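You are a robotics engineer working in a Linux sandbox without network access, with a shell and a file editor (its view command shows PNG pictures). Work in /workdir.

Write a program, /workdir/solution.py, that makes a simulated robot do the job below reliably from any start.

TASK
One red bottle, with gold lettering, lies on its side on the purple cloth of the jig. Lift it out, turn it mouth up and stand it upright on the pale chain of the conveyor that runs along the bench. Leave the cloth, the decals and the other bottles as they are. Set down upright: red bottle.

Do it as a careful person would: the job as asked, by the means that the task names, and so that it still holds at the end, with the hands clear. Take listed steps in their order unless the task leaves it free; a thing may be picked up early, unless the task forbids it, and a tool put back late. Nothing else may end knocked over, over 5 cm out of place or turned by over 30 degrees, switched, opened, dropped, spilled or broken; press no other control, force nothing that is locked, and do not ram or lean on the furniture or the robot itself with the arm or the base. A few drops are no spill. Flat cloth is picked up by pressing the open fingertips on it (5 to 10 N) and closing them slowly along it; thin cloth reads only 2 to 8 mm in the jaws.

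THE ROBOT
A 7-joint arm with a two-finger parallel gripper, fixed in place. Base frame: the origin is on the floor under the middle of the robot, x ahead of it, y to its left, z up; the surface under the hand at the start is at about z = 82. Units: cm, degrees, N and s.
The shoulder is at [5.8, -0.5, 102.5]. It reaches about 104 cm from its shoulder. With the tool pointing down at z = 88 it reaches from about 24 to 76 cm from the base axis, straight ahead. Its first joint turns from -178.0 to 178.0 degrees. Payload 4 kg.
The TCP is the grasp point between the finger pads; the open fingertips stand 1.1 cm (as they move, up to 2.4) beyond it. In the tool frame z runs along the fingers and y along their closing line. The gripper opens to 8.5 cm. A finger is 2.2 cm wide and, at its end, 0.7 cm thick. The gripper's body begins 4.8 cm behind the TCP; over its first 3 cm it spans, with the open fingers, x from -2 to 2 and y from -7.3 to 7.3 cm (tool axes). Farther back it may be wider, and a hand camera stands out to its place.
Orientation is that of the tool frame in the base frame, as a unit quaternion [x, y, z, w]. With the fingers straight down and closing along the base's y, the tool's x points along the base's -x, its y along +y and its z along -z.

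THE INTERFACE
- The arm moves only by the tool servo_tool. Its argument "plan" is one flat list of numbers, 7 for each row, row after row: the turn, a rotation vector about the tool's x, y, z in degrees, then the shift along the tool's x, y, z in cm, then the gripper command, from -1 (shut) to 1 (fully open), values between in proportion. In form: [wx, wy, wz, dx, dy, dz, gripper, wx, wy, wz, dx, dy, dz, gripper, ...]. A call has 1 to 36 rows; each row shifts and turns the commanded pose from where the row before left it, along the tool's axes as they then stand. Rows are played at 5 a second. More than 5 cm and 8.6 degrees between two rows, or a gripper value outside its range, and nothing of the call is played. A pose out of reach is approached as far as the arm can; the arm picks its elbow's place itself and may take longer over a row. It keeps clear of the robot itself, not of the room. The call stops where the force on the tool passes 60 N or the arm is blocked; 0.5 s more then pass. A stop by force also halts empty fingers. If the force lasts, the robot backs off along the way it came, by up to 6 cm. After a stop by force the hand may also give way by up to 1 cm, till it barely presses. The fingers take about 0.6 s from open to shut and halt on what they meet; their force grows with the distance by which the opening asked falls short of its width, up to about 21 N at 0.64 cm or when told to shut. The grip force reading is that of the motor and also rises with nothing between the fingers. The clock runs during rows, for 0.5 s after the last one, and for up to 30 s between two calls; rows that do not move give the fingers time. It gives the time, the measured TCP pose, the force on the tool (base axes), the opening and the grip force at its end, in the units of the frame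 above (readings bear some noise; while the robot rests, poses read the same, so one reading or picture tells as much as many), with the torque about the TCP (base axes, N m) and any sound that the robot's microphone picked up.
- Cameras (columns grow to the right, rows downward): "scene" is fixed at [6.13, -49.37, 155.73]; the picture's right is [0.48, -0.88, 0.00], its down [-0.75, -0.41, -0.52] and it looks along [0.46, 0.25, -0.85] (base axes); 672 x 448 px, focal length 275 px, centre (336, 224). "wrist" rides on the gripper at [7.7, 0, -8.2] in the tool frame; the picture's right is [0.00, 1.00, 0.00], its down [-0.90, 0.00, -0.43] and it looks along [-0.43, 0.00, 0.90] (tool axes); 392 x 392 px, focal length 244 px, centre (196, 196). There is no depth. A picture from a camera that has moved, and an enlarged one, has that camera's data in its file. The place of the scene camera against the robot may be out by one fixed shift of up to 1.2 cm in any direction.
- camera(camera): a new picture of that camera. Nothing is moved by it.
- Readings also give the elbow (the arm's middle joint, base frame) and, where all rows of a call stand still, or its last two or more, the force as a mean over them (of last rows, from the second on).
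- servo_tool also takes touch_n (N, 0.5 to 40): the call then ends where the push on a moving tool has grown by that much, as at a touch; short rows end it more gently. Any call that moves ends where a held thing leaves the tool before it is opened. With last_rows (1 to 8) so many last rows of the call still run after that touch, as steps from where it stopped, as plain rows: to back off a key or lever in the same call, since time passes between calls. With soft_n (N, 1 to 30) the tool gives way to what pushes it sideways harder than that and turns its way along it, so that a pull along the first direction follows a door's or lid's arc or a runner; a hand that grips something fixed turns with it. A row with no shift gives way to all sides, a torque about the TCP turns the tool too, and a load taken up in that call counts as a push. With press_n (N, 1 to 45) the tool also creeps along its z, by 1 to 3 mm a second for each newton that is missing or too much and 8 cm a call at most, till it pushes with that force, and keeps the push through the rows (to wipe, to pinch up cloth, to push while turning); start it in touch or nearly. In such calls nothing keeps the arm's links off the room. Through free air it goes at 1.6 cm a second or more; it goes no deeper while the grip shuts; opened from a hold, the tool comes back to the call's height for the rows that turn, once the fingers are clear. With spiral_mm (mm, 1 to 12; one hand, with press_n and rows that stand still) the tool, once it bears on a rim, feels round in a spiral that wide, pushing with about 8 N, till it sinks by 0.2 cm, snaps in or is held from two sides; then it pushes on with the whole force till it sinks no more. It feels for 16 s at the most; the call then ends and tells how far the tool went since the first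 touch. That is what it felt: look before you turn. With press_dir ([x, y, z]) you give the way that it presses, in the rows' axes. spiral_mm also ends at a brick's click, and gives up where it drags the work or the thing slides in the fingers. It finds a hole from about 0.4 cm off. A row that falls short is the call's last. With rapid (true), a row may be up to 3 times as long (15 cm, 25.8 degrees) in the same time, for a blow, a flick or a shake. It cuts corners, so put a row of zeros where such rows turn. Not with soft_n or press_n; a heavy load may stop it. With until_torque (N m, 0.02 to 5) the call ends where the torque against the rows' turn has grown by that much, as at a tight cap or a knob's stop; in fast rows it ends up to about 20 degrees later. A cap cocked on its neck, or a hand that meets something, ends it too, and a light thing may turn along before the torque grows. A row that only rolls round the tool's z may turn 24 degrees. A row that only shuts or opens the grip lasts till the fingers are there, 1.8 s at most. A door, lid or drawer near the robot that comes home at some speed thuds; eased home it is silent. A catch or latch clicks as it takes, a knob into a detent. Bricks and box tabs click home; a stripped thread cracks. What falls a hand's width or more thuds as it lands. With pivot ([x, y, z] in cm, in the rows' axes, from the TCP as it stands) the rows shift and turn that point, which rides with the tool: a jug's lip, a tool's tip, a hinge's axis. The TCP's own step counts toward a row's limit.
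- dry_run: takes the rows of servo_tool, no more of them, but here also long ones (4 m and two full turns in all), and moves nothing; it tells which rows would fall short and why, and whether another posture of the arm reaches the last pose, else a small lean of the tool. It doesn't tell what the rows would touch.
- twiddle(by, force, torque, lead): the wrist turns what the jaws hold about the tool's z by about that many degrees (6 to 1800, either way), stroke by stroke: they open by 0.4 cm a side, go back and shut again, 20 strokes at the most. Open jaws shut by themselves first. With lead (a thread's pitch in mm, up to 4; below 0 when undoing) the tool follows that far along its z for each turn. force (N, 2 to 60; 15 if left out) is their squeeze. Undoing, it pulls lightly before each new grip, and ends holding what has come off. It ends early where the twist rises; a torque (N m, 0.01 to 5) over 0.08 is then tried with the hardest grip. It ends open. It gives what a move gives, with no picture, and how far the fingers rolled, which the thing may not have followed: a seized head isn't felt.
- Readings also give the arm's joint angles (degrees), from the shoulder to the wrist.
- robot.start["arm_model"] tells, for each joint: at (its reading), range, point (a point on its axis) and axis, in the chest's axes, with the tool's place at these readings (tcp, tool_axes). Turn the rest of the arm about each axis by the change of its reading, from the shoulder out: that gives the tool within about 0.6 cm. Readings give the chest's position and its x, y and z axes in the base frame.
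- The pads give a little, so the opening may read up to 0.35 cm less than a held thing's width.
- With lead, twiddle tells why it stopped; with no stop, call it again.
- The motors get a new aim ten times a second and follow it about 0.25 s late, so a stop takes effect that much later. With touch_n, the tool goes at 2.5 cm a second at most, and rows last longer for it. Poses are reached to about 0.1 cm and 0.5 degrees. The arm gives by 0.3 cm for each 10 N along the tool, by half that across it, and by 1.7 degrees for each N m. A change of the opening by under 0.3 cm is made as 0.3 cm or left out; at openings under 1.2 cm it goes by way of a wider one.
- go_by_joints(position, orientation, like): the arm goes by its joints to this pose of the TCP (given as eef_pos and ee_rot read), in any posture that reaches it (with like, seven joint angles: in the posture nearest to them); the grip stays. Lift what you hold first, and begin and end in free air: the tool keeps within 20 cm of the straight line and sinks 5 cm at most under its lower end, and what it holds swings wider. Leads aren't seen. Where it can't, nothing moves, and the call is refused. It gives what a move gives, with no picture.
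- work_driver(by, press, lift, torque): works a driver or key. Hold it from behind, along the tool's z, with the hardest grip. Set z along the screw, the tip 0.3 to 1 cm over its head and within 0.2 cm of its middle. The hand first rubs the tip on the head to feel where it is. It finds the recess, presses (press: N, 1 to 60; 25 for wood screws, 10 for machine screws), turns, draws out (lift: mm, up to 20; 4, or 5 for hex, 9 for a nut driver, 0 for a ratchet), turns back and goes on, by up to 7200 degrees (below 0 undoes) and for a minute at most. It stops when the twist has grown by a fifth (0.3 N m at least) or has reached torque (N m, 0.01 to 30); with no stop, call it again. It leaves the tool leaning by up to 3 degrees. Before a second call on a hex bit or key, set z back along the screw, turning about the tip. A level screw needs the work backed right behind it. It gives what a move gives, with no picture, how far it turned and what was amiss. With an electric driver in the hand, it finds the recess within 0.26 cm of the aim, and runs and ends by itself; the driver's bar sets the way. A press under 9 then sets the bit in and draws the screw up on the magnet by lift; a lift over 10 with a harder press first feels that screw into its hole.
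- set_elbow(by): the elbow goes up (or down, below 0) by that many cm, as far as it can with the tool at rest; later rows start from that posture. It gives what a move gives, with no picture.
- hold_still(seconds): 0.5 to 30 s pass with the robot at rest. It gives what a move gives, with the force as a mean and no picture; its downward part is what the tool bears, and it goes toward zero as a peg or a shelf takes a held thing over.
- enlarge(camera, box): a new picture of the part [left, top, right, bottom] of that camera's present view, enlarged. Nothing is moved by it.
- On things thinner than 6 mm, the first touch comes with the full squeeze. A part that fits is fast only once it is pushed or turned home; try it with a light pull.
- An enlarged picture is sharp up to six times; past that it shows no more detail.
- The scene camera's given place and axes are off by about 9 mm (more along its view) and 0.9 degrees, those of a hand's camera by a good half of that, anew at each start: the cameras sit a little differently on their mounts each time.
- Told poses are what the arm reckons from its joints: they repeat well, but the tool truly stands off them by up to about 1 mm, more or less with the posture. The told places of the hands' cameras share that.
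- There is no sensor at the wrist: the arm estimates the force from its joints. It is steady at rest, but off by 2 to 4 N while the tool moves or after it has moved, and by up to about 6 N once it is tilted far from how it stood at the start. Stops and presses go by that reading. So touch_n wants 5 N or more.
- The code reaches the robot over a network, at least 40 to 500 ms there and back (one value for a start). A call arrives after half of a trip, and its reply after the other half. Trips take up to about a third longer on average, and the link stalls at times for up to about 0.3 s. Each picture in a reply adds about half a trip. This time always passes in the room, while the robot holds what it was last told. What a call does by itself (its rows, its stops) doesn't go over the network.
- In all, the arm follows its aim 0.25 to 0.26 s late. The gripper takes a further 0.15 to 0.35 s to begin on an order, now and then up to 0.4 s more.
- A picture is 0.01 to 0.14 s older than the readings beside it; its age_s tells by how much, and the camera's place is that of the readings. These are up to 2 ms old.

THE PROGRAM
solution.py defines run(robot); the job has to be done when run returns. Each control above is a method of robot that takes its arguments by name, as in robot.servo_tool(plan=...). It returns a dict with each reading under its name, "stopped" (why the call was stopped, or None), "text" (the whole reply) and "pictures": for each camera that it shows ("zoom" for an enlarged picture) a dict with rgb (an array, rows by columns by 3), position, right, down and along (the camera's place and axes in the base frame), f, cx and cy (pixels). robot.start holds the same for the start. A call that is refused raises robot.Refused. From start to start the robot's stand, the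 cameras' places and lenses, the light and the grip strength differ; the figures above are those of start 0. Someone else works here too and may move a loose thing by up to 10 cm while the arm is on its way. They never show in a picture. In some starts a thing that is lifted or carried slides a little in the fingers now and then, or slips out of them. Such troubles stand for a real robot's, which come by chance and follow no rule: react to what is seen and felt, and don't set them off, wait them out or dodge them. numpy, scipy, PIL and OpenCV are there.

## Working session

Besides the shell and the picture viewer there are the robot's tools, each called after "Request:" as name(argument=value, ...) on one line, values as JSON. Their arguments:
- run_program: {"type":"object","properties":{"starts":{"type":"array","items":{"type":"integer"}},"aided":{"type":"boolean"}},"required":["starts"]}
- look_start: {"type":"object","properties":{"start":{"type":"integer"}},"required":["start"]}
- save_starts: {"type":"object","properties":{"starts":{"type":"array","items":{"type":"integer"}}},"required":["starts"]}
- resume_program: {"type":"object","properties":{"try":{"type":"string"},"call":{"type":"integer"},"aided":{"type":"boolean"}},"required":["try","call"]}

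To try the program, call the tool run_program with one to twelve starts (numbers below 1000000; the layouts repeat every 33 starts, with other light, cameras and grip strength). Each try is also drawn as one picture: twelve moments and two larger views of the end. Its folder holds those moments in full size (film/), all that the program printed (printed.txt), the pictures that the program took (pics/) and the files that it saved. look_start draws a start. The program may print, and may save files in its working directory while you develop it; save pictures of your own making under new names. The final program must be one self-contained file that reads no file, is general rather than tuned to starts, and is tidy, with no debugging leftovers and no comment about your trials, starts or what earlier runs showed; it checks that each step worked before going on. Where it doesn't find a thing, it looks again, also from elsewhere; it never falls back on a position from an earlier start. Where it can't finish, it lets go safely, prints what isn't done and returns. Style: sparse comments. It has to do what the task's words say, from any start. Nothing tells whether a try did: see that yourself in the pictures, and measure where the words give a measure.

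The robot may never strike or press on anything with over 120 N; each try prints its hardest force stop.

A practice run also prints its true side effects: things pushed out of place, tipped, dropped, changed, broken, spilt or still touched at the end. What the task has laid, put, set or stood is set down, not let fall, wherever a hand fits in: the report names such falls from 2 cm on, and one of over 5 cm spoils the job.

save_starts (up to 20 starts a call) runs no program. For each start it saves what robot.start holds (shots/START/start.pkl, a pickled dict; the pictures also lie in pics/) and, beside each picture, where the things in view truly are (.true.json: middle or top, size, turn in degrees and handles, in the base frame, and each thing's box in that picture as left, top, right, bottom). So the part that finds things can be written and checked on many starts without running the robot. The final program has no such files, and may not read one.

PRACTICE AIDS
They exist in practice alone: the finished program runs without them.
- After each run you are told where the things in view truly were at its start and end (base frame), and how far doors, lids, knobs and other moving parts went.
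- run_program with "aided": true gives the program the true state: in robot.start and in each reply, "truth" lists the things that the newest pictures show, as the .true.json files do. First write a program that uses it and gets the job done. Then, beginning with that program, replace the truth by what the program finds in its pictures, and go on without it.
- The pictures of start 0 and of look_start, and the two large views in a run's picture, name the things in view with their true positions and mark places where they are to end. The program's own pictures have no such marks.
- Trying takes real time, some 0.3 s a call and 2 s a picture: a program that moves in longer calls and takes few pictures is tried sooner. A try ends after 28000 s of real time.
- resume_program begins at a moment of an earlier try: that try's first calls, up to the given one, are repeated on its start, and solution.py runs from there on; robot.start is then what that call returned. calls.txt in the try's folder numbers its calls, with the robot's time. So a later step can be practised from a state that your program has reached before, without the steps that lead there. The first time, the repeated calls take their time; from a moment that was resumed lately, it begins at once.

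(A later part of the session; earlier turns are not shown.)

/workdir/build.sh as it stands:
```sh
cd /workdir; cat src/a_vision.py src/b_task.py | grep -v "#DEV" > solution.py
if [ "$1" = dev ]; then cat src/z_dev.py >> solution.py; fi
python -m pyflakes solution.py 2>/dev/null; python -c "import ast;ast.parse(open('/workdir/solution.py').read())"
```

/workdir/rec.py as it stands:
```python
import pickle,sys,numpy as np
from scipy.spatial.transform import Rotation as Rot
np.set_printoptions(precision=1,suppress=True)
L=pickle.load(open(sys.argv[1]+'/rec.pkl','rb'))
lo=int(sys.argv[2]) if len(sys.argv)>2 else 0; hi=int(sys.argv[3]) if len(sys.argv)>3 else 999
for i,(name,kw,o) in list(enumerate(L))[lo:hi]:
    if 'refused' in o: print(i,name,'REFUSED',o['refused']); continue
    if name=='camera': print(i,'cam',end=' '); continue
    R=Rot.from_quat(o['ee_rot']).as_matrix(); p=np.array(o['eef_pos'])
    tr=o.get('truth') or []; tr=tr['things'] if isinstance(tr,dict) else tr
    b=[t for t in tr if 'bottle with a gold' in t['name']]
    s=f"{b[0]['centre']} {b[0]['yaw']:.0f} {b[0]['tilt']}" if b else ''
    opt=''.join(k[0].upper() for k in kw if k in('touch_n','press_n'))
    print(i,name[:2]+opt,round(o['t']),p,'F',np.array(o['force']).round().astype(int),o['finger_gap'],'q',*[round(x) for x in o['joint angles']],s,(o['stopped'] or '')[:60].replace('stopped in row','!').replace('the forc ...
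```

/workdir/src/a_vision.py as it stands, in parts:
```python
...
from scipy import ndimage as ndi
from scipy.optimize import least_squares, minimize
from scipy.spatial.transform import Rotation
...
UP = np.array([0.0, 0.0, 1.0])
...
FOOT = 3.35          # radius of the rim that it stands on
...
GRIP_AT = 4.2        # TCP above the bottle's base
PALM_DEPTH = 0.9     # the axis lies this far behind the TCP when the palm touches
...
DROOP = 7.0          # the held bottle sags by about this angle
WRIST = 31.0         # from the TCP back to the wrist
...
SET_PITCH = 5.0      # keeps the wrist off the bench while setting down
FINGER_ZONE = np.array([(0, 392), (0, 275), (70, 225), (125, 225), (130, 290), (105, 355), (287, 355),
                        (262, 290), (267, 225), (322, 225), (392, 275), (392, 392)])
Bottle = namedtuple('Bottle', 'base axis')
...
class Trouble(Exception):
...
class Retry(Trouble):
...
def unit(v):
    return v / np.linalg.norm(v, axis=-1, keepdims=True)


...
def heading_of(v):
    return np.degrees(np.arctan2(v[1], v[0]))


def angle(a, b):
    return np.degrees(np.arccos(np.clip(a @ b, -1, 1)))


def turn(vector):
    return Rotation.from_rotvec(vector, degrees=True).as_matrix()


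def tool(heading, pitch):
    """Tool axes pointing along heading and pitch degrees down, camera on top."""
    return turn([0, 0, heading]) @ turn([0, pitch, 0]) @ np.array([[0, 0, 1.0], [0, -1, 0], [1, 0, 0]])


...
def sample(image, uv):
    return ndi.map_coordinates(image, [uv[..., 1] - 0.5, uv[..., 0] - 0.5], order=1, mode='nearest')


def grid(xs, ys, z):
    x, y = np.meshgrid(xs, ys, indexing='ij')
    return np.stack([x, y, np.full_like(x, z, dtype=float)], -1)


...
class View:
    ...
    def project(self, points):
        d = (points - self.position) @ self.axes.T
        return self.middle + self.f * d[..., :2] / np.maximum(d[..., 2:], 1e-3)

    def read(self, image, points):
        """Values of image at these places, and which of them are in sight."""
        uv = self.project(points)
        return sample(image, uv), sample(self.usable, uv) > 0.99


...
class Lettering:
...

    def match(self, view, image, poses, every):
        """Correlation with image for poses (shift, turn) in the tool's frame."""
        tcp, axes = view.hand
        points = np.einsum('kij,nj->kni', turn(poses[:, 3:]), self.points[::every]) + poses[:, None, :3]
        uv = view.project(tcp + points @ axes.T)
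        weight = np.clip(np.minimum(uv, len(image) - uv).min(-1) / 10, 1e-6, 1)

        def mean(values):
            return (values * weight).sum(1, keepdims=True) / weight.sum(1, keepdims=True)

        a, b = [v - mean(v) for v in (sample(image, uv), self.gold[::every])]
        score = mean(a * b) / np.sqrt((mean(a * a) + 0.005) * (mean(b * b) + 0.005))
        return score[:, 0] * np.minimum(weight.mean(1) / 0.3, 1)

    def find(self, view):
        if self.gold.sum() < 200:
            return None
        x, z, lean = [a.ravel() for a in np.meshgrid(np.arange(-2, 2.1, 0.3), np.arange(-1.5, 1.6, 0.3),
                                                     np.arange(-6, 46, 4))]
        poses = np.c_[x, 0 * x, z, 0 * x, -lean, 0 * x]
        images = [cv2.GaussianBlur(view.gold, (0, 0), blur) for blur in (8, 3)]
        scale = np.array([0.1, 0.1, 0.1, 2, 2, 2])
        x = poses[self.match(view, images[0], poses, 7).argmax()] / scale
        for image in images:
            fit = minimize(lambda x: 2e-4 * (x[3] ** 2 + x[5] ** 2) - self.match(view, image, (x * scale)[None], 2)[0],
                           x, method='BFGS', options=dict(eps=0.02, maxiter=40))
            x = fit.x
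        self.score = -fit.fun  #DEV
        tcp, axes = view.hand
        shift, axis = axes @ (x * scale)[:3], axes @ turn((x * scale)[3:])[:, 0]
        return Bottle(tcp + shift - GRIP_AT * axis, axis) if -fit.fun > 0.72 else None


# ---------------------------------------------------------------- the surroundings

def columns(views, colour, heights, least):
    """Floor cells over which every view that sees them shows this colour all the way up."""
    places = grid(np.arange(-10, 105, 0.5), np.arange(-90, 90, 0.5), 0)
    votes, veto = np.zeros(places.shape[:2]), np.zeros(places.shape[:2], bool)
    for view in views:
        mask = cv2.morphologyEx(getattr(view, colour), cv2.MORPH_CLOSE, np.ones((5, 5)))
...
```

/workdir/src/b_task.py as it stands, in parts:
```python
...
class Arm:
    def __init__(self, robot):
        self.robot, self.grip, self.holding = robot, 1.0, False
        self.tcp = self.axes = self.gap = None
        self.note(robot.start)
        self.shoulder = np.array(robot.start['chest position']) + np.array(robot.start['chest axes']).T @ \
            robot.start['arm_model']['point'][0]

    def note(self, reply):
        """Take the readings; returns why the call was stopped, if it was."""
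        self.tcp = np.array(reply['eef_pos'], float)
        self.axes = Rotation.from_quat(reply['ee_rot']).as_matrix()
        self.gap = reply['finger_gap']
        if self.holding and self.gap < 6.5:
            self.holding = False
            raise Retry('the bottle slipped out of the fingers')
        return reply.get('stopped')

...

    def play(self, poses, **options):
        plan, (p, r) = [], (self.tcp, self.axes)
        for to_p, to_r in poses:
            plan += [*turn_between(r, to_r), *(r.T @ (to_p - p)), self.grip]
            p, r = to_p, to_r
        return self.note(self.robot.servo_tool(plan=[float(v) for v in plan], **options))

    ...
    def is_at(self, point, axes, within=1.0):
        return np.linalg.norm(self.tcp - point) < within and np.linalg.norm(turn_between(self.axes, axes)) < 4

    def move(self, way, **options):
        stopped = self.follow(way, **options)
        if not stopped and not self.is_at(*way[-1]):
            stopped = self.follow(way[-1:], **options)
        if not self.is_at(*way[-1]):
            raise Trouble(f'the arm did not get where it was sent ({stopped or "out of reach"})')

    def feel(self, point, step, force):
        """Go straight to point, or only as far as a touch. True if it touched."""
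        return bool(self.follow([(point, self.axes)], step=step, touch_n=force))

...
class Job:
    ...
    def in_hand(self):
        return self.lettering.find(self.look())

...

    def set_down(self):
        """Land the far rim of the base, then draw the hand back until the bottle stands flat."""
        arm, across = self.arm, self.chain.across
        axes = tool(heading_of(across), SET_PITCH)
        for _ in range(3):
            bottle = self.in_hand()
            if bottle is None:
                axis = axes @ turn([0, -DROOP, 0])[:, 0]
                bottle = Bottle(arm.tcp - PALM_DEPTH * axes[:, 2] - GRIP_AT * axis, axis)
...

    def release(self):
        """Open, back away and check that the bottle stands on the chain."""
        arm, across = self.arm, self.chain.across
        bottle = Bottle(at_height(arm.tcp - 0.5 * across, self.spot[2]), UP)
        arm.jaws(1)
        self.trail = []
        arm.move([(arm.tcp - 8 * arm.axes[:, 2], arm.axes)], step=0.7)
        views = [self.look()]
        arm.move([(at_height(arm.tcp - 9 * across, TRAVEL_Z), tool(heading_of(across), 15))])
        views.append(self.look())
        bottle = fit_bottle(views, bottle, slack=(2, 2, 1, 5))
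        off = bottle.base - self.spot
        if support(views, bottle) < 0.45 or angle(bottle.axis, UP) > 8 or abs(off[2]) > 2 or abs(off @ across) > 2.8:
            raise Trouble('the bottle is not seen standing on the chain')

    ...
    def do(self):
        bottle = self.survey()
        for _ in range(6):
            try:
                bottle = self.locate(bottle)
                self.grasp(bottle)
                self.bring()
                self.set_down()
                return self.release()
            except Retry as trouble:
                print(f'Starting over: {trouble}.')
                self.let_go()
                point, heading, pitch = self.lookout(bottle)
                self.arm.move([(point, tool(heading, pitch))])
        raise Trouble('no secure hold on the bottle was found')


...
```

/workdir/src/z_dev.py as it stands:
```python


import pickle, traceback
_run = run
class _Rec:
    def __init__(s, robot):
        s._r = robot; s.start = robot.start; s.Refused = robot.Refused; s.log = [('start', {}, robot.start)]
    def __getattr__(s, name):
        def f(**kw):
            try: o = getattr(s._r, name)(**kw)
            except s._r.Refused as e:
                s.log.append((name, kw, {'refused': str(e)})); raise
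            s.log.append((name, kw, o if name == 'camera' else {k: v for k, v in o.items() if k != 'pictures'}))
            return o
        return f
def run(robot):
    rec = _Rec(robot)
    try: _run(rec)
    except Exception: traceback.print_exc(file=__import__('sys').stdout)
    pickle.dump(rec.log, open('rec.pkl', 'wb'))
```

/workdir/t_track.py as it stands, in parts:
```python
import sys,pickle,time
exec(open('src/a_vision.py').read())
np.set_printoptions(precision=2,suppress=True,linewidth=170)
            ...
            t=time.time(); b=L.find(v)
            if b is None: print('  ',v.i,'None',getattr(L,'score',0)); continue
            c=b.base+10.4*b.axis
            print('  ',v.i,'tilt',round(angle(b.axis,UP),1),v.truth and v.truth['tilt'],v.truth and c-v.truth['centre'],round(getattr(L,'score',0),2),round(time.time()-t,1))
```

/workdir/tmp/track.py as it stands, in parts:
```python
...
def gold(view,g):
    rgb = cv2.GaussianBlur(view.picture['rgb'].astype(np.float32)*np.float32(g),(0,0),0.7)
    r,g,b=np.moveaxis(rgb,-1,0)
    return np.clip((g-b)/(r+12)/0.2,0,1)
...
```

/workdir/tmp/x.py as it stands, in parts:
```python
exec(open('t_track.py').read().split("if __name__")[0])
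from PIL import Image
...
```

```bash
cd /workdir && cat runs/012_start5/printed.txt | head -30; echo; cat runs/013_start5/printed.txt | head -30; echo; python rec.py runs/011_start5 28 70; python rec.py runs/011_start16 28 70
```

```text
[ 75.51 -38.26  89.73] [-5.1, 1.7, -2.7] 7.73 35.3 [77.5, -38.2, 96.2] 23 stopped in row 13: the force on the tool changed by as much as was asked; the commanded pose now lies on the row's line, as far along as the tool got
[ 73.29 -38.28  89.55] [-5.6, 3.0, 7.1] 7.73 35.6 [75.0, -38.2, 96.2] 20 None
[ 73.28 -38.29  89.55] [-5.6, 2.9, 6.8] 7.73 35.4 [75.0, -38.2, 96.2] 20 None

[ 75.51 -38.26  89.73] 5.8 [-5.1, 1.7, -2.7] 0.44 7.73 [77.5, -38.2, 96.2] 23 stopped in row 13: the force on the tool changed by as much as was asked; the commanded pose now lies on the row's line, as far along as the tool got
[ 75.39 -38.23  89.81] 5.2 [-1.5, 1.9, 2.4] 0.84 7.73 [77.3, -38.2, 96.4] 22 None
[ 75.27 -38.17  89.82] 5.3 [0.5, 0.3, 4.9] 0.96 7.73 [77.2, -38.1, 96.3] 22 None
[ 74.69 -38.26  89.56] 4.0 [-4.9, 2.7, 5.3] 0.24 7.73 [76.5, -38.2, 96.2] 21 None
[ 74.48 -38.28  89.56] 3.6 [-4.6, 2.8, 9.1] 0.25 7.73 [76.2, -38.2, 96.2] 20 None
[ 74.13 -38.41  89.43] 3.5 [-5.5, 2.1, 10.7] 0.11 7.73 [75.3, -38.4, 96.2] 15 None
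[ 73.84 -38.36  88.71] 3.8 [-5.7, 1.4, 8.6] 0.3 7.66 [73.5, -38.4, 95.8] 0 None
[ 73.54 -38.38  88.7 ] 3.7 [-5.0, 2.8, 11.5] 0.31 7.66 [73.2, -38.3, 95.8] 0 None
open
[ 73.44 -38.44  88.69] 3.8 [-5.0, 2.8, 1.1] 0.13 8.5 [73.2, -38.4, 95.8] 0 None
[ 73.45 -38.44  88.7 ] 3.8 [-4.9, 2.7, 1.2] 0.14 8.5 [73.2, -38.4, 95.8] 0 None
[ 73.4  -38.21  87.55] 5.3 [-4.9, 1.2, 3.1] 0.46 8.5 [73.2, -38.4, 95.8] 0 None
[ 72.98 -38.18  87.59] 4.9 [-2.8, 2.6, 3.4] 0.34 8.5 [73.2, -38.4, 95.8] 0 None
[ 71.07 -38.05  87.64] 4.9 [-1.2, 2.8, 4.3] 0.38 8.5 [73.2, -38.4, 95.8] 0 None

28 cam 29 se 59 [ 19.5 -55.6  87.6] F [0 0 3] 7.88 q -69 44 15 74 -12 63 85 [25.7, -55.7, 88.5] -91 89 
30 se 61 [ 18.6 -55.6  92.6] F [-2  1 -7] 7.88 q -70 41 15 70 -11 70 85 [25.0, -55.6, 92.6] -91 98 
31 se 64 [ 15.5 -55.6  99. ] F [-2  2 -5] 7.88 q -98 39 2 71 -37 78 109 [20.8, -55.7, 102.6] -90 64 
32 se 66 [ 17.1 -55.6 109.3] F [-5  2 -6] 7.8 q -115 47 -12 71 -62 93 119 [19.3, -55.6, 115.4] -86 27 
33 se 68 [ 21.6 -38.1 110.3] F [-5  2 -5] 7.8 q -123 33 -15 111 -66 91 143 [22.8, -38.0, 116.7] -85 18 
34 se 74 [ 73.2 -38.2 110.3] F [-6  4 -6] 7.8 q -64 47 -30 86 -110 39 146 [74.4, -38.2, 116.7] -85 18 
35 se 75 [ 73.2 -38.2 110.3] F [-5  2 -5] 7.8 q -53 44 -12 87 -114 49 140 [74.4, -38.1, 116.7] -85 18 
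36 se 78 [ 73.2 -38.2  97.2] F [-6  3 -4] 7.73 q -52 57 -9 89 -123 58 156 [75.1, -38.1, 103.8] -83 22 
37 cam 38 se 81 [ 75.7 -38.2  91.9] F [-7  3 -5] 7.73 q -50 64 -10 84 -126 58 161 [77.6, -38.1, 98.4] -83 22 
39 cam 40 se 83 [ 73.7 -38.   91.1] F [-6  3 -4] 7.73 q -51 64 -9 87 -125 60 161 [75.6, -37.9, 97.6] -83 22 
41 cam 42 se 84 [ 75.6 -38.2  91.7] F [-7  3 -6] 7.73 q -50 64 -9 84 -125 58 159 [77.5, -38.2, 98.3] -83 22 
43 seT 88 [ 75.5 -38.3  89.8] F [-5  2 -3] 7.73 q -50 66 -8 83 -125 59 160 [77.5, -38.2, 96.2] -83 23 ! 13: the force on the tool changed by as much 
44 cam 45 seP 94 [ 73.4 -38.3  89.6] F [-4  3  4] 7.73 q -51 67 -8 86 -125 63 163 [75.2, -38.3, 96.2] -83 21 
46 cam 47 seP 99 [ 71.4 -38.3  89.6] F [-3  2  5] 7.73 q -52 65 -7 90 -125 64 164 [73.3, -38.3, 96.2] -83 22 
48 cam 49 seP 104 [ 69.4 -38.3  89.6] F [-4  2  4] 7.73 q -54 64 -7 92 -124 66 164 [71.3, -38.2, 96.2] -83 22 
50 cam 51 seP 110 [ 67.5 -38.3  89.6] F [-5  2  4] 7.73 q -55 63 -6 95 -123 68 165 [69.4, -38.3, 96.2] -83 22 
52 cam 53 seP 116 [ 65.7 -38.3  89.2] F [-8  4  4] 7.73 q -57 64 -6 97 -122 70 167 [66.5, -38.4, 96.1] -82 11 
54 se 124 [ 16.7 -55.5 106.1] F [-4  2 -5] 7.73 q -98 44 17 71 -67 99 122 [21.2, -55.6, 111.4] -86 46 
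55 se 128 [ 18.7 -55.5  92.7] F [-2  0 -4] 7.66 q -59 43 37 71 -27 73 95 [25.4, -55.6, 90.5] -95 113 
56 seT 132 [ 18.7 -55.6  88.3] F [-2  1 -2] 7.66 q -59 46 37 75 -30 68 98 [25.7, -55.8, 88.5] -92 90 ! 17: the force on the tool changed by as much 
57 se 134 [ 18.7 -55.6  88.2] F [0 1 1] 8.5 q -59 46 38 75 -30 68 98 [25.7, -55.7, 88.5] -91 90 
58 se 137 [ 18.5 -55.6  97.1] F [-1  0  0] 8.5 q -59 41 38 66 -26 80 94 [25.7, -55.7, 88.5] -91 90 
28 cam 29 se 55 [ 19.4 -60.7  87.7] F [-1  0  0] 7.87 q -74 50 9 60 -8 70 82 [25.7, -60.7, 88.5] -90 89 
30 se 57 [ 18.4 -60.8  92.6] F [ 1  0 -8] 7.87 q -75 48 9 55 -8 77 82 [24.7, -60.8, 92.8] -91 96 
31 se 60 [ 15.4 -60.6  99.1] F [ -1   1 -10] 7.87 q -101 46 -6 57 -31 82 102 [20.4, -60.6, 102.9] -91 61 
32 se 62 [ 17.  -60.7 109.3] F [ -3  -1 -13] 7.87 q -116 55 -21 56 -55 92 109 [18.4, -60.7, 115.4] -91 22 
33 se 64 [ 21.4 -42.6 110.3] F [ -1  -1 -12] 7.87 q -128 39 -28 102 -63 85 135 [21.7, -42.7, 116.5] -90 11 
34 se 69 [ 73.5 -43.  110.2] F [  0  -1 -13] 7.87 q -69 53 -38 78 -96 34 138 [73.8, -42.9, 116.4] -90 12 
35 se 71 [ 73.5 -42.9 110.2] F [ -1  -2 -12] 7.87 q -58 48 -15 78 -106 47 134 [73.8, -42.9, 116.3] -90 12 
36 se 73 [ 73.5 -42.7  97.6] F [ -1   0 -12] 7.87 q -57 60 -14 81 -115 53 151 [73.8, -42.7, 103.7] -90 12 
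37 cam 38 se 75 [ 75.5 -42.6  92.3] F [ -3   0 -13] 7.87 q -55 67 -14 76 -116 53 154 [75.9, -42.6, 98.4] -90 12 
39 cam 40 seT 80 [ 75.4 -42.7  90. ] F [-1 -2 -8] 7.87 q -55 70 -14 75 -117 55 156 [75.6, -42.6, 96.2] -90 11 ! 16: the force on the tool changed by as much 
41 cam 42 seP 84 [ 74.8 -42.8  89.5] F [ 0 -2  4] 7.87 q -56 70 -14 76 -117 56 157 [74.0, -42.7, 95.8] -90 0 
43 cam 44 se 88 [ 74.8 -42.7  89.4] F [ 0 -1 -5] 8.51 q -56 69 -13 76 -116 55 156 [74.1, -42.7, 95.8] -90 0 
45 se 91 [ 66.5 -42.7  88.9] F [-1 -2 -7] 8.51 q -62 66 -11 88 -115 63 162 [74.1, -42.7, 95.8] -90 0 
46 se 92 [ 66.8 -42.6  90.1] F [-1  0 -7] 8.51 q -62 65 -11 89 -115 62 160 [74.1, -42.7, 95.8] -90 0 
47 cam 48 se 94 [ 57.8 -42.7 110.3] F [ 0 -2 -6] 8.51 q -67 34 -7 94 -93 56 126 [74.1, -42.7, 95.8] -90 0 
49 cam 
```

```bash
cd /workdir && python - <<'E'
s=open('src/a_vision.py').read()
a=s.index('    def match(self, view, image, poses, every):'); b=s.index('# ---------------------------------------------------------------- the surroundings')
new='''    def match(self, view, image, poses, every):
        """Normalised image and print values for poses (shift, turn) in the tool's frame."""
        tcp, axes = view.hand
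        points = np.einsum('kij,nj->kni', turn(poses[:, 3:]), self.points[::every]) + poses[:, None, :3]
        points = tcp + points @ axes.T
        uv = view.project(points)
        weight = np.clip(np.minimum(uv, len(image) - uv).min(-1) / 10, 1e-6, 1)
        weight *= np.clip(((points - view.position) @ view.axes[2] - NEAREST) / 0.2, 1e-6, 1)
        share = np.minimum(weight.mean(1, keepdims=True) / 0.2, 1)
        weight /= weight.sum(1, keepdims=True)

        def normalised(values):
            values = values - (values * weight).sum(1, keepdims=True)
            return values * np.sqrt(weight / ((values ** 2 * weight).sum(1, keepdims=True) + 0.005))

        return normalised(sample(image, uv)) * share, normalised(self.gold[::every])

    def score(self, view, image, poses, every):
        return np.prod(self.match(view, image, poses, every), 0).sum(1)

    def find(self, view):
        if self.gold.sum() < 200:
            return None
        images = [cv2.GaussianBlur(view.gold, (0, 0), blur) for blur in (8, 3)]
        scale = np.array([0.1, 0.1, 0.1, 2, 2, 2])
        shifts = grid(np.arange(-2, 2.1, 0.25), np.arange(-1.5, 1.6, 0.3), 0).reshape(-1, 3)[:, [0, 2, 1]]
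        starts = []
        for lean in range(-6, 46, 4):
            poses = np.c_[shifts, np.tile([0, -lean, 0], (len(shifts), 1))]
            scores = self.score(view, images[0], poses, 7)
            starts.append((scores.max(), poses[scores.argmax()]))

        def misfit(x, image):
            seen, known = self.match(view, image, (x * scale)[None], 2)
            return np.r_[(seen - known)[0], 0.02 * x[[3, 5]]]

        poses = []
        for _, pose in sorted(starts, key=lambda s: -s[0])[:3]:
            for image in images:
                pose = scale * least_squares(misfit, pose / scale, args=(image,), ftol=1e-4, max_nfev=25).x
            poses.append(pose)
        scores = self.score(view, images[1], np.array(poses), 1)
        pose = poses[scores.argmax()]
        self.last = scores, poses  #DEV
        tcp, axes = view.hand
        axis = axes @ turn(pose[3:])[:, 0]
        return Bottle(tcp + axes @ pose[:3] - GRIP_AT * axis, axis) if scores.max() > 0.72 else None


'''
s=s[:a]+new+s[b:]
s=s.replace("FINGER_ZONE =","NEAREST = 2.6        # the wrist camera shows nothing closer\nFINGER_ZONE =",1).replace('import least_squares, minimize','import least_squares')
open('src/a_vision.py','w').write(s)
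t=open('t_track.py').read()
t=t.replace("getattr(L,'score',0)); continue","L.last[0]); continue").replace("round(getattr(L,'score',0),2)","L.last[0],np.array([p[4] for p in L.last[1]])")
open('t_track.py','w').write(t)
E
python t_track.py 011_start5 011_start1 011_start16 010_start2
```

```text
011_start5 [-0.38  0.38  0.14] 0.51
 fit 23 [0.04 0.03 0.13] [ 1.   -0.01  0.02] 0.87
   28 tilt 91.1 89 [-0.14 -0.   -0.09] [0.93 0.9  0.89] [-1.98 -4.61 -5.38] 0.7
   37 tilt 17.0 22 [-0.02 -0.19  0.38] [0.89 0.85 0.95] [ -0.31  -2.28 -11.74] 0.9
   39 tilt 17.1 22 [-0.05 -0.23  0.36] [0.88 0.71 0.95] [ -0.08  -2.1  -12.18] 0.8
   41 tilt 17.7 22 [-0.03 -0.2   0.27] [0.72 0.89 0.95] [ -1.48  -0.59 -12.47] 0.9
   44 tilt 6.2 23 [-0.45 -0.21  1.26] [0.89 0.67 0.72] [-0.27 -4.77 -1.96] 0.8
   46 tilt 16.9 21 [ 0.02 -0.21  0.29] [0.75 0.94 0.88] [ -1.46 -12.74  -0.09] 0.9
   48 tilt 18.0 22 [ 0.04 -0.45  0.27] [0.88 0.89 0.92] [ -0.09  -1.3  -12.29] 0.9
   50 tilt 17.2 22 [ 0.03 -0.14  0.3 ] [0.88 0.74 0.95] [ -0.06  -1.8  -12.07] 0.8
   52 tilt 17.6 22 [ 0.03 -0.29  0.28] [0.87 0.81 0.94] [ -0.23  -2.75 -12.2 ] 0.9
011_start1 [-0.2 -0.2 -0.2] 0.45
 fit 23 [ 0.07 -0.14  0.02] [ 1.   -0.02  0.02] 0.99
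   28 tilt 90.3 90 [-0.13 -0.15 -0.06] [0.96 0.95 0.93] [-1.42  0.53 -4.13] 0.9
 fit 39 [-0.01 -0.07 -0.02] [ 1.   -0.03  0.02] 1.0
   44 tilt 90.5 89 [-0.27 -0.01 -0.09] [0.94 0.95 0.93] [ 2.34 -1.77  3.56] 0.7
   53 tilt 18.3 20 [-0.    0.03 -0.01] [0.96 0.95 0.93] [-13.35 -10.04  -6.93] 0.6
   55 tilt 18.6 20 [-0.02  0.05 -0.04] [0.95 0.96 0.93] [-10.16 -13.64  -6.33] 0.8
   57 tilt 18.5 20 [-0.07  0.01 -0.06] [0.96 0.94 0.92] [-13.68  -9.69  -6.12] 0.6
   59 tilt 18.0 19 [-0.07  0.08 -0.04] [0.95 0.95 0.92] [-13.5   -9.64  -5.87] 0.7
   61 tilt 19.3 21 [-0.08 -0.04 -0.06] [0.94 0.96 0.92] [ -9.86 -13.75  -5.79] 0.8
   63 tilt 18.7 20 [-0.04 -0.05 -0.06] [0.96 0.94 0.92] [-13.6   -9.3   -5.62] 0.7
   65 tilt 18.7 20 [-0.06  0.05 -0.07] [0.96 0.94 0.92] [-13.74  -9.78  -6.08] 0.8
011_start16 [ 0.24  0.5  -0.08] 0.52
 fit 23 [-0.09 -0.04  0.11] [ 1.   -0.01  0.02] 1.0
   28 tilt 88.7 90 [-0.05 -0.19  0.1 ] [0.95 0.93 0.96] [-2.06 -3.73  0.16] 0.8
   37 tilt 11.0 12 [-0.09 -0.13  0.03] [0.96 0.95 0.95] [-6.   -9.1  -3.93] 0.8
   39 tilt 11.2 12 [ 0.03 -0.1  -0.06] [0.96 0.94 0.95] [-6.1  -9.23 -3.79] 0.7
   41 tilt 9.9 11 [-0.02 -0.08 -0.01] [0.96 0.95 0.95] [-5.3  -3.28 -7.74] 0.9
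   43 tilt 0.7 0 [ 0.01 -0.14 -0.04] [0.91 0.91 0.82] [ 3.05  4.72 -1.26] 0.9
010_start2 [-0.64  0.56  1.04] 0.46
 fit 23 [0.14 0.01 0.05] [ 1.   -0.03 -0.01] 0.97
   28 tilt 87.9 89 [ 0.25 -0.07  0.13] [0.92 0.95 0.93] [ 3.67  2.09 -1.52] 0.6
   37 tilt 7.6 17 [-0.41 -0.15  1.01] [0.86 0.89 0.84] [ 0.8  -2.02  5.85] 0.7
   39 tilt 7.5 16 [-0.43 -0.44  1.04] [0.87 0.84 0.88] [-0.17  5.43 -1.59] 1.1
   41 tilt 7.7 16 [-0.4  -0.43  1.05] [0.77 0.87 0.88] [ 7.04  0.54 -2.05] 0.8
   43 tilt 5.7 0 [ 0.12 -0.2  -0.39] [0.68 0.73 0.8 ] [ 4.96  1.13 -0.78] 0.9
```

```bash
cd /workdir && sed -i 's/images = \[cv2.GaussianBlur(view.gold, (0, 0), blur) for blur in (8, 3)\]/images = [cv2.GaussianBlur(view.gold, (0, 0), blur).astype(float) for blur in (8, 3)]/' src/a_vision.py && python t_track.py 011_start5 011_start1 011_start16 010_start2
```

```text
011_start5 [-0.38  0.38  0.14] 0.51
 fit 23 [0.04 0.03 0.13] [ 1.   -0.01  0.02] 0.87
   28 tilt 89.2 89 [ 0.03 -0.03  0.02] [0.94 0.94 0.94] [-0.09 -0.09 -0.09] 0.6
   37 tilt 21.5 22 [-0.01 -0.15  0.06] [0.96 0.96 0.96] [-16.24 -16.24 -16.24] 0.6
   39 tilt 21.0 22 [-0.06 -0.11  0.08] [0.96 0.96 0.96] [-16.17 -16.17 -16.17] 0.5
   41 tilt 21.3 22 [-0.04 -0.15  0.01] [0.96 0.96 0.96] [-16.13 -16.13 -16.13] 0.7
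   44 tilt 22.0 23 [ 0.02 -0.15  0.  ] [0.96 0.79 0.96] [-16.15  16.51 -16.15] 0.7
   46 tilt 19.9 21 [ 0.   -0.05  0.06] [0.95 0.95 0.95] [-15.95 -15.95 -15.95] 0.5
   48 tilt 21.2 22 [ 0.01 -0.05  0.02] [0.96 0.96 0.96] [-16.04 -16.04 -16.04] 0.5
   50 tilt 21.2 22 [ 0.02 -0.15  0.02] [0.96 0.96 0.96] [-16.01 -16.01 -16.01] 0.5
   52 tilt 21.2 22 [ 0.02 -0.08  0.01] [0.95 0.95 0.95] [-16.07 -16.07 -16.07] 0.7
011_start1 [-0.2 -0.2 -0.2] 0.45
 fit 23 [ 0.07 -0.14  0.02] [ 1.   -0.02  0.02] 0.99
   28 tilt 89.2 90 [-0.02 -0.09 -0.  ] [0.96 0.96 0.96] [-0.33 -0.33 -0.33] 0.5
 fit 39 [-0.01 -0.07 -0.02] [ 1.   -0.03  0.02] 1.0
   44 tilt 88.8 89 [-0.13  0.01 -0.01] [0.96 0.96 0.96] [-0.09 -0.09 -0.09] 0.6
   53 tilt 18.8 20 [-0.02 -0.06 -0.05] [0.96 0.96 0.96] [-13.91 -13.91 -13.91] 0.5
   55 tilt 18.9 20 [-0.03  0.   -0.06] [0.96 0.96 0.96] [-13.94 -13.94 -13.94] 0.5
   57 tilt 18.6 20 [-0.08 -0.04 -0.08] [0.96 0.96 0.96] [-13.86 -13.86 -13.86] 0.5
   59 tilt 18.3 19 [-0.07 -0.01 -0.07] [0.96 0.96 0.96] [-13.87 -13.87 -13.86] 0.5
   61 tilt 19.5 21 [-0.09 -0.07 -0.07] [0.96 0.96 0.96] [-13.9 -13.9 -13.9] 0.4
   63 tilt 18.9 20 [-0.04 -0.07 -0.08] [0.96 0.96 0.96] [-13.84 -13.84 -13.84] 0.6
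   65 tilt 18.8 20 [-0.06  0.   -0.08] [0.96 0.96 0.96] [-13.84 -13.84 -13.84] 0.5
011_start16 [ 0.24  0.5  -0.08] 0.52
 fit 23 [-0.09 -0.04  0.11] [ 1.   -0.01  0.02] 1.0
   28 tilt 89.4 90 [-0.12 -0.1   0.05] [0.96 0.96 0.96] [-0.56 -0.56 -0.56] 0.5
   37 tilt 11.3 12 [-0.07 -0.07  0.  ] [0.96 0.96 0.96] [-6.37 -6.37 -6.37] 0.5
   39 tilt 11.4 12 [ 0.04 -0.06 -0.07] [0.96 0.96 0.96] [-6.25 -6.25 -6.25] 0.5
   41 tilt 10.2 11 [-0.02 -0.08 -0.03] [0.96 0.96 0.96] [-5.58 -5.58 -5.58] 0.5
   43 tilt 0.3 0 [ 0.04 -0.11 -0.11] [0.92 0.92 0.92] [4.24 4.24 4.24] 0.6
010_start2 [-0.64  0.56  1.04] 0.46
 fit 23 [0.14 0.01 0.05] [ 1.   -0.03 -0.01] 0.97
   28 tilt 88.8 89 [ 0.12 -0.05  0.05] [0.95 0.95 0.95] [1.21 1.2  1.21] 0.6
   37 tilt 16.2 17 [ 0.04 -0.03  0.16] [0.96 0.96 0.96] [-10.74 -10.74 -10.74] 0.8
   39 tilt 15.9 16 [ 0.06 -0.07  0.13] [0.96 0.96 0.96] [-10.9 -10.9 -10.9] 0.7
   41 tilt 15.7 16 [ 0.06 -0.1   0.19] [0.87 0.96 0.96] [  8.33 -10.81 -10.83] 0.7
   43 tilt 1.3 0 [-0.03 -0.03  0.07] [0.76 0.93 0.93] [0.98 5.26 5.26] 0.7
```

```bash
cd /workdir && python - <<'E'
s=open('src/a_vision.py').read()
s=s.replace("for lean in range(-6, 46, 4):","for lean in range(-10, 46, 4):")
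open('src/a_vision.py','w').write(s)
s=open('src/b_task.py').read()
s=s.replace("self.tcp = self.axes = self.gap = None","self.tcp = self.axes = self.gap = self.force = None")
s=s.replace("        self.gap = reply['finger_gap']\n","        self.gap, self.force = reply['finger_gap'], np.array(reply['force'], float)\n")
s=s.replace('''    def play(self, poses, **options):
        plan, (p, r) = [], (self.tcp, self.axes)
''','''    def play(self, poses, aim=None, **options):
        """aim: the pose last commanded, where a push keeps the tool off it."""
        plan, (p, r) = [], aim or (self.tcp, self.axes)
''')
a=s.index("    def set_down(self):"); b=s.index("    def release(self):")
s=s[:a]+'''    def land(self):
        """Lower the sagging bottle until the far rim of its base meets the chain."""
        arm, across = self.arm, self.chain.across
        axes = tool(heading_of(across), SET_PITCH)
        for _ in range(3):
            bottle = self.in_hand()
            if bottle is None:
                axis = axes @ turn([0, -DROOP, 0])[:, 0]
                bottle = Bottle(arm.tcp - PALM_DEPTH * axes[:, 2] - GRIP_AT * axis, axis)
            if self.lean(bottle) > 33:
                raise Retry('the bottle has turned too far in the fingers')
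            rim = bottle.base + FOOT * unit(across - (across @ bottle.axis) * bottle.axis)
            landing = arm.tcp + self.spot + FOOT * across - rim
            if arm.is_at(landing + 2 * UP, axes, 0.6):
                break
            arm.move([(landing + 2 * UP, axes)], step=1.5)
        for _ in range(4):
            touched = arm.feel(landing - 2 * UP, 0.2, 7)
            if arm.tcp[2] < landing[2] + 1:
                break
        if not touched or arm.tcp[2] > landing[2] + 1.5:
            raise Trouble('the bottle did not meet the chain where it should')

    def stand_up(self):
        """Press down and draw back in small steps, so that the bottle pivots on that rim until it stands flat."""
        arm, across = self.arm, self.chain.across
        aim, before = (arm.tcp, arm.axes), arm.force[2]
        for _ in range(12):
            axes = turn(0.65 * np.cross(UP, across)) @ aim[1]
            pose = aim[0] + WRIST * (axes - aim[1])[:, 2] - 0.28 * across, axes
            stopped = arm.play([pose] * 3, aim)
            aim = (arm.tcp, arm.axes) if stopped else pose
            bottle = self.in_hand()
            if stopped or arm.force[2] - before > 22 or (bottle and self.lean(bottle) < 3):
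                break
        arm.play([(arm.tcp, arm.axes)] * 3, aim)
        bottle = self.in_hand()
        if bottle and angle(bottle.axis, UP) > 9:
            raise Retry('the bottle would not come upright')

'''+s[b:]
s=s.replace("                self.set_down()\n","                self.land()\n                self.stand_up()\n")
open('src/b_task.py','w').write(s)
E
sh build.sh dev
```

```text
(no output)
```

Request:
run_program(starts=[5,1,16], aided=true)

```text
start 5: the program ran to its end; ended at 110 s after 48 calls; force stops 0; side effects: none; picture: runs/014_start5/film.png
truly, at the start (base frame, cm): red bottle with a gold name middle [25.7, -55.7, 88.5], turned -91.0 degrees; conveyor chain middle [73.5, -21.5, 84.4], turned -90.0 degrees; banded red bottle middle [45.0, -10.5, 92.4], turned -80.0 degrees; banded red bottle middle [55.5, -12.0, 92.4], turned -110.0 degrees; emergency stop middle [61.1, 6.2, 90.9], slid to 0.0 (shut 0.0, open 0.9); red stop key middle [61.1, 11.6, 89.3], slid to -0.0 (shut 0.0, open 0.6); gold name decal middle [47.6, 2.8, 82.0], its own corners [[42.6, 4.3, 82.0], [42.8, 0.7, 82.0], [52.6, 1.2, 82.0], [52.4, 4.8, 82.0]], 100% lying open; red bottle with a crooked band middle [40.8, -21.9, 92.4], turned -150.0 degrees; green start key middle [61.1, 15.4, 89.3], slid to -0.0 (shut 0.0, open 0.6); film with spare decals middle [47.8, 11.5, 82.0], its own corners [[41.1, 23.5, 82.0], [41.0, -0.5, 82.0], [54.5, -0.5, 82.0], [54.6, 23.5, 82.0]], 100% lying open; gold band decal middle [47.6, 14.5, 82.0], its own corners [[46.3, 22.0, 82.0], [46.3, 7.0, 82.0], [48.9, 7.0, 82.0], [48.9, 22.0, 82.0]], 100% lying open; gold band decal middle [43.3, 14.5, 82.0], its own corners [[41.7, 21.9, 82.0], [42.3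, 7.0, 82.0], [44.9, 7.0, 82.0], [44.3, 22.0, 82.0]], 100% lying open; flaked band decal middle [51.9, 14.5, 82.0], its own corners [[50.9, 22.0, 82.0], [50.3, 7.0, 82.0], [52.9, 6.9, 82.0], [53.5, 21.9, 82.0]], 100% lying open; speed dial middle [61.1, 19.7, 89.0], turned to 90.0 degrees (shut 0.0, open 180.0); banded red bottle middle [27.5, -18.3, 92.4], turned 82.0 degrees; conveyor main switch middle [61.1, 24.3, 89.0], turned to 90.0 degrees (shut 0.0, open 90.0)
truly, at the end (base frame, cm): red bottle with a gold name middle [25.5, -55.7, 88.5], turned -91.0 degrees; conveyor chain middle [73.5, -21.5, 84.4], turned -90.0 degrees; purple cloth middle [19.3, -56.2, 84.2], its own corners [[12.0, -48.4, 81.5], [10.3, -62.8, 82.2], [26.3, -64.9, 82.6], [28.5, -49.3, 83.2]], 85% lying open; yellow backing board middle [20.5, -76.6, 82.3], turned -90.0 degrees; gold name decal middle [41.1, -55.9, 82.5], its own corners [[36.4, -53.5, 82.5], [36.0, -57.0, 82.9], [45.6, -58.3, 82.6], [46.2, -54.8, 82.5]], 100% lying open; banded red bottle middle [20.3, -24.9, 92.4], turned 88.0 degrees; gold name decal middle [47.4, -55.9, 82.6], its own corners [[52.2, -58.0, 82.8], [52.4, -54.4, 82.6], [42.6, -53.8, 82.5], [42.4, -57.4, 82.7]], 100% lying open; spare release sheet middle [36.7, -77.8, 82.2], its own corners [[10.2, -65.5, 82.3], [14.0, -93.7, 82.3], [61.9, -95.9, 82.0], [63.9, -58.6, 82.0]], 100% lying open; used release sheet middle [36.5, -78.4, 82.2], its own corners [[9.3, -64.1, 82.2], [14.6, -94.9, 82.3], [61.9, -97.1, 82.0], [64.0, -59.9, 82.0]], 100% lying open; tray liner middle [46.9, -45.8, 82.4], its own corners [[37.0, -36.0, 82.4], [37.0, -55.0, 82.4], [56.5, -56.0, 82.4], [56.9, -36.0, 82.4]], 100% lying open; tray liner middle [47.5, -45.4, 82.5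], its own corners [[38.8, -36.0, 82.5], [38.8, -54.2, 82.5], [56.0, -55.3, 82.4], [56.4, -36.1, 82.4]], 100% lying open; steel decal tray middle [47.6, -42.9, 82.9], turned -90.0 degrees; gold name decal middle [50.4, -55.9, 82.5], its own corners [[45.2, -55.5, 82.5], [46.3, -58.9, 82.9], [55.6, -56.3, 82.4], [54.7, -52.8, 82.6]], 100% lying open; gold name decal middle [51.6, -52.1, 82.5], its own corners [[46.4, -51.3, 82.5], [47.1, -54.8, 82.5], [56.7, -53.0, 82.7], [56.1, -49.5, 82.5]], 100% lying open; gold name decal middle [48.4, -40.9, 82.5], its own corners [[52.8, -43.6, 82.5], [53.5, -40.1, 82.5], [43.9, -38.1, 82.5], [43.2, -41.6, 82.5]], 100% lying open; laser switch middle [33.5, -51.9, 130.3], turned to 25.0 degrees (shut -25.0, open 25.0)
truly, parts that move: emergency stop slides from 0 (shut) to 9 (open) mm: 0 at the start, 0 to 0 on the way, 0 at the end; red stop key slides from 0 (shut) to 6 (open) mm: -0 at the start, -0 to -0 on the way, -0 at the end; green start key slides from 0 (shut) to 6 (open) mm: -0 at the start, -0 to -0 on the way, -0 at the end; speed dial turns from 0 (shut) to 180 (open) degrees: 90 at the start, 90 to 90 on the way, 90 at the end; conveyor main switch turns from 0 (shut) to 90 (open) degrees: 90 at the start, 90 to 90 on the way, 90 at the end; laser switch turns from -25 (shut) to 25 (open) degrees: 25 at the start, 25 to 25 on the way, 25 at the end
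Not done: the red bottle is not standing on the chain, because the bottle did not meet the chain where it should.

start 1: the program ran to its end; ended at 90 s after 51 calls; force stops 0; side effects: none; picture: runs/014_start1/film.png
truly, at the start (base frame, cm): red bottle with a gold name middle [25.7, -60.7, 88.5], turned -91.0 degrees; conveyor chain middle [73.5, -26.5, 84.4], turned -90.0 degrees; banded red bottle middle [20.3, -29.9, 92.4], turned 88.0 degrees; banded red bottle middle [27.5, -23.3, 92.4], turned 82.0 degrees; laser switch middle [33.5, -56.9, 130.3], turned to 25.0 degrees (shut -25.0, open 25.0); purple cloth middle [19.2, -61.3, 84.3], its own corners [[11.8, -53.6, 81.4], [10.2, -67.9, 82.2], [26.3, -69.9, 82.7], [28.3, -54.2, 83.4]], 85% lying open; red bottle with a crooked band middle [40.8, -26.9, 92.4], turned -150.0 degrees; square gold decal middle [38.5, -39.3, 82.7], its own corners [[37.7, -37.2, 82.9], [36.4, -40.1, 82.6], [39.4, -41.4, 82.5], [40.7, -38.5, 82.8]], 100% lying open; square gold decal middle [39.1, -37.4, 82.9], its own corners [[38.1, -35.4, 83.3], [37.1, -38.4, 82.7], [40.2, -39.3, 82.6], [41.1, -36.3, 83.1]], 100% lying open; square gold decal middle [42.3, -39.0, 82.7], its own corners [[40.6, -37.5, 82.9], [40.8, -40.7, 82.6], [44.0, -40.5, 82.6], [43.8, -37.3, 82.9]], 100% lying open; gold name decal middle [43.0, -52.9, 82.5], its own corners [[37.9, -51.8, 82.4], [38.4, -55.3, 82.5], [48.1, -54.0, 82.5], [47.6, -50.4, 82.5]], 100% lying open; clear film sheet middle [46.4, -37.7, 83.0], its own corners [[37.2, -31.0, 84.2], [37.2, -44.7, 82.5], [55.0, -43.6, 82.5], [56.2, -31.4, 84.1]], 100% lying open; gold name decal middle [41.1, -60.9, 82.5], its own corners [[36.4, -58.5, 82.5],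 [36.0, -62.0, 82.9], [45.6, -63.3, 82.6], [46.2, -59.8, 82.5]], 100% lying open; clear film sheet middle [47.2, -40.8, 82.8], its own corners [[38.6, -34.0, 83.6], [37.1, -48.3, 82.5], [56.2, -47.8, 82.5], [56.8, -33.3, 83.7]], 100% lying open; tray liner middle [46.9, -50.6, 82.4], its own corners [[38.0, -41.0, 82.4], [38.0, -59.6, 82.4], [55.5, -60.6, 82.4], [55.9, -41.0, 82.4]], 100% lying open; tray liner middle [46.9, -50.8, 82.4], its own corners [[37.0, -41.0, 82.4], [37.0, -60.0, 82.4], [56.5, -61.0, 82.4], [56.9, -41.0, 82.4]], 100% lying open
truly, at the end (base frame, cm): red bottle with a gold name middle [74.2, -43.0, 95.8], turned -96.0 degrees; conveyor chain middle [73.5, -26.5, 84.4], turned -90.0 degrees; square gold decal middle [55.1, -38.0, 82.8], its own corners [[53.6, -36.3, 83.1], [53.4, -39.4, 82.6], [56.6, -39.6, 82.6], [56.8, -36.5, 83.0]], 100% lying open; square gold decal middle [49.0, -39.8, 82.6], its own corners [[47.8, -37.9, 82.8], [47.1, -41.0, 82.6], [50.2, -41.7, 82.5], [50.9, -38.6, 82.7]], 100% lying open; gold name decal middle [48.4, -45.9, 82.5], its own corners [[52.8, -48.6, 82.5], [53.5, -45.1, 82.5], [43.9, -43.1, 82.5], [43.2, -46.6, 82.5]], 100% lying open; clear film sheet middle [47.2, -40.8, 82.8], its own corners [[38.6, -34.0, 83.6], [37.1, -48.3, 82.5], [56.2, -47.8, 82.5], [56.8, -33.3, 83.7]], 100% lying open; red bottle with a crooked band middle [40.8, -26.9, 92.4], turned -150.0 degrees; steel decal tray middle [47.6, -47.9, 82.9], turned -90.0 degrees; clear film sheet middle [46.4, -37.7, 83.0], its own corners [[37.2, -31.0, 84.2], [37.2, -44.7, 82.5], [55.0, -43.6, 82.5], [56.2, -31.4, 84.1]], 100% lying open; tray liner middle [47.5, -50.4, 82.5], its own corners [[38.8, -41.0, 82.5], [38.8, -59.2,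 82.5], [56.0, -60.3, 82.4], [56.4, -41.1, 82.4]], 100% lying open; tray liner middle [46.9, -50.6, 82.4], its own corners [[38.0, -41.0, 82.4], [38.0, -59.6, 82.4], [55.5, -60.6, 82.4], [55.9, -41.0, 82.4]], 100% lying open; tray liner middle [46.9, -50.8, 82.4], its own corners [[37.0, -41.0, 82.4], [37.0, -60.0, 82.4], [56.5, -61.0, 82.4], [56.9, -41.0, 82.4]], 100% lying open; square gold decal middle [42.3, -39.0, 82.7], its own corners [[40.6, -37.5, 82.9], [40.8, -40.7, 82.6], [44.0, -40.5, 82.6], [43.8, -37.3, 82.9]], 100% lying open; gold name decal middle [51.6, -57.1, 82.5], its own corners [[46.4, -56.3, 82.5], [47.1, -59.8, 82.5], [56.7, -58.0, 82.7], [56.0, -54.5, 82.5]], 100% lying open; banded red bottle middle [55.5, -17.0, 92.4], turned -110.0 degrees; gold name decal middle [43.0, -52.9, 82.5], its own corners [[37.9, -51.8, 82.4], [38.4, -55.3, 82.5], [48.1, -54.0, 82.5], [47.6, -50.4, 82.5]], 100% lying open
truly, parts that move: laser switch turns from -25 (shut) to 25 (open) degrees: 25 at the start, 25 to 25 on the way, 25 at the end; emergency stop slides from 0 (shut) to 9 (open) mm: 0 at the start, 0 to 0 on the way, 0 at the end
Done: the red bottle stands upright on the chain.

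start 16: the program ran to its end; ended at 93 s after 51 calls; force stops 0; side effects: none; picture: runs/014_start16/film.png
truly, at the start (base frame, cm): red bottle with a gold name middle [25.7, -60.7, 88.5], turned -91.0 degrees; conveyor chain middle [73.5, -26.5, 84.4], turned -90.0 degrees; banded red bottle middle [45.0, -15.5, 92.4], turned -80.0 degrees; banded red bottle middle [27.5, -23.3, 92.4], turned 82.0 degrees; banded red bottle middle [55.5, -17.0, 92.4], turned -110.0 degrees; red bottle with a crooked band middle [40.8, -26.9, 92.4], turned -150.0 degrees; emergency stop middle [61.1, 1.2, 90.9], slid to 0.0 (shut 0.0, open 0.9); gold name decal middle [47.6, -2.2, 82.0], its own corners [[42.6, -0.7, 82.0], [42.8, -4.3, 82.0], [52.6, -3.8, 82.0], [52.4, -0.2, 82.0]], 100% lying open; film with spare decals middle [47.8, 6.5, 82.0], its own corners [[41.1, 18.5, 82.0], [41.0, -5.5, 82.0], [54.5, -5.5, 82.0], [54.6, 18.5, 82.0]], 100% lying open; gold band decal middle [43.3, 9.5, 82.0], its own corners [[41.7, 16.9, 82.0], [42.3, 2.0, 82.0], [44.9, 2.0, 82.0], [44.3, 17.0, 82.0]], 100% lying open; red stop key middle [61.1, 6.6, 89.3], slid to -0.0 (shut 0.0, open 0.6); gold band decal middle [47.6, 9.5, 82.0], its own corners [[46.3, 17.0, 82.0], [46.3, 2.0, 82.0], [48.9, 2.0, 82.0], [48.9, 17.0, 82.0]], 100% lying open; banded red bottle middle [20.3, -29.9, 92.4], turned 88.0 degrees; green start key middle [61.1, 10.4, 89.3], slid to -0.0 (shut 0.0, open 0.6); flaked band decal middle [51.9, 9.5, 82.0], its own corners [[50.9, 17.0, 82.0], [50.3, 2.0, 82.0], [52.9, 1.9, 82.0], [53.5, 16.9, 82.0]], 100% lying open; speed dial middle [61.1, 14.7, 89.0], turned to 90.0 degrees (shut 0.0, open 180.0)
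truly, at the end (base frame, cm): red bottle with a gold name middle [74.1, -42.8, 95.8], turned -89.0 degrees; conveyor chain middle [73.5, -26.5, 84.4], turned -90.0 degrees; square gold decal middle [55.1, -38.0, 82.8], its own corners [[53.6, -36.3, 83.1], [53.4, -39.4, 82.6], [56.6, -39.6, 82.6], [56.8, -36.5, 83.0]], 100% lying open; square gold decal middle [49.0, -39.8, 82.6], its own corners [[47.8, -37.9, 82.8], [47.1, -41.0, 82.6], [50.2, -41.7, 82.5], [50.9, -38.6, 82.7]], 100% lying open; gold name decal middle [48.4, -45.9, 82.5], its own corners [[52.8, -48.6, 82.5], [53.5, -45.1, 82.5], [43.9, -43.1, 82.5], [43.2, -46.6, 82.5]], 100% lying open; clear film sheet middle [47.2, -40.8, 82.8], its own corners [[38.6, -34.0, 83.6], [37.1, -48.3, 82.5], [56.2, -47.8, 82.5], [56.8, -33.3, 83.7]], 100% lying open; steel decal tray middle [47.6, -47.9, 82.9], turned -90.0 degrees; clear film sheet middle [46.4, -37.7, 83.0], its own corners [[37.2, -31.0, 84.2], [37.2, -44.7, 82.5], [55.0, -43.6, 82.5], [56.2, -31.4, 84.1]], 100% lying open; red bottle with a crooked band middle [40.8, -26.9, 92.4], turned -150.0 degrees; tray liner middle [47.5, -50.4, 82.5], its own corners [[38.8, -41.0, 82.5], [38.8, -59.2, 82.5], [56.0, -60.3, 82.4], [56.4, -41.1, 82.4]], 100% lying open; tray liner middle [46.9, -50.6, 82.4], its own corners [[38.0, -41.0, 82.4], [38.0, -59.6, 82.4], [55.5, -60.6, 82.4], [55.9, -41.0, 82.4]], 100% lying open; tray liner middle [46.9, -50.8, 82.4], its own corners [[37.0, -41.0, 82.4], [37.0, -60.0, 82.4], [56.5, -61.0, 82.4], [56.9, -41.0, 82.4]], 100% lying open; gold name decal middle [51.6, -57.1, 82.5], its own corners [[46.4, -56.3, 82.5], [47.1, -59.8, 82.5], [56.7, -58.0, 82.7], [56.0, -54.5, 82.5]], 100% lying open; square gold decal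 middle [42.3, -39.0, 82.7], its own corners [[40.6, -37.5, 82.9], [40.8, -40.7, 82.6], [44.0, -40.5, 82.6], [43.8, -37.3, 82.9]], 100% lying open; banded red bottle middle [55.5, -17.0, 92.4], turned -110.0 degrees; gold name decal middle [43.0, -52.9, 82.5], its own corners [[37.9, -51.8, 82.4], [38.4, -55.3, 82.5], [48.1, -54.0, 82.5], [47.6, -50.4, 82.5]], 100% lying open
truly, parts that move: emergency stop slides from 0 (shut) to 9 (open) mm: 0 at the start, 0 to 0 on the way, 0 at the end; red stop key slides from 0 (shut) to 6 (open) mm: -0 at the start, -0 to -0 on the way, -0 at the end; green start key slides from 0 (shut) to 6 (open) mm: -0 at the start, -0 to -0 on the way, -0 at the end; speed dial turns from 0 (shut) to 180 (open) degrees: 90 at the start, 90 to 90 on the way, 90 at the end; laser switch turns from -25 (shut) to 25 (open) degrees: 25 at the start, 25 to 25 on the way, 25 at the end
Done: the red bottle stands upright on the chain.
```

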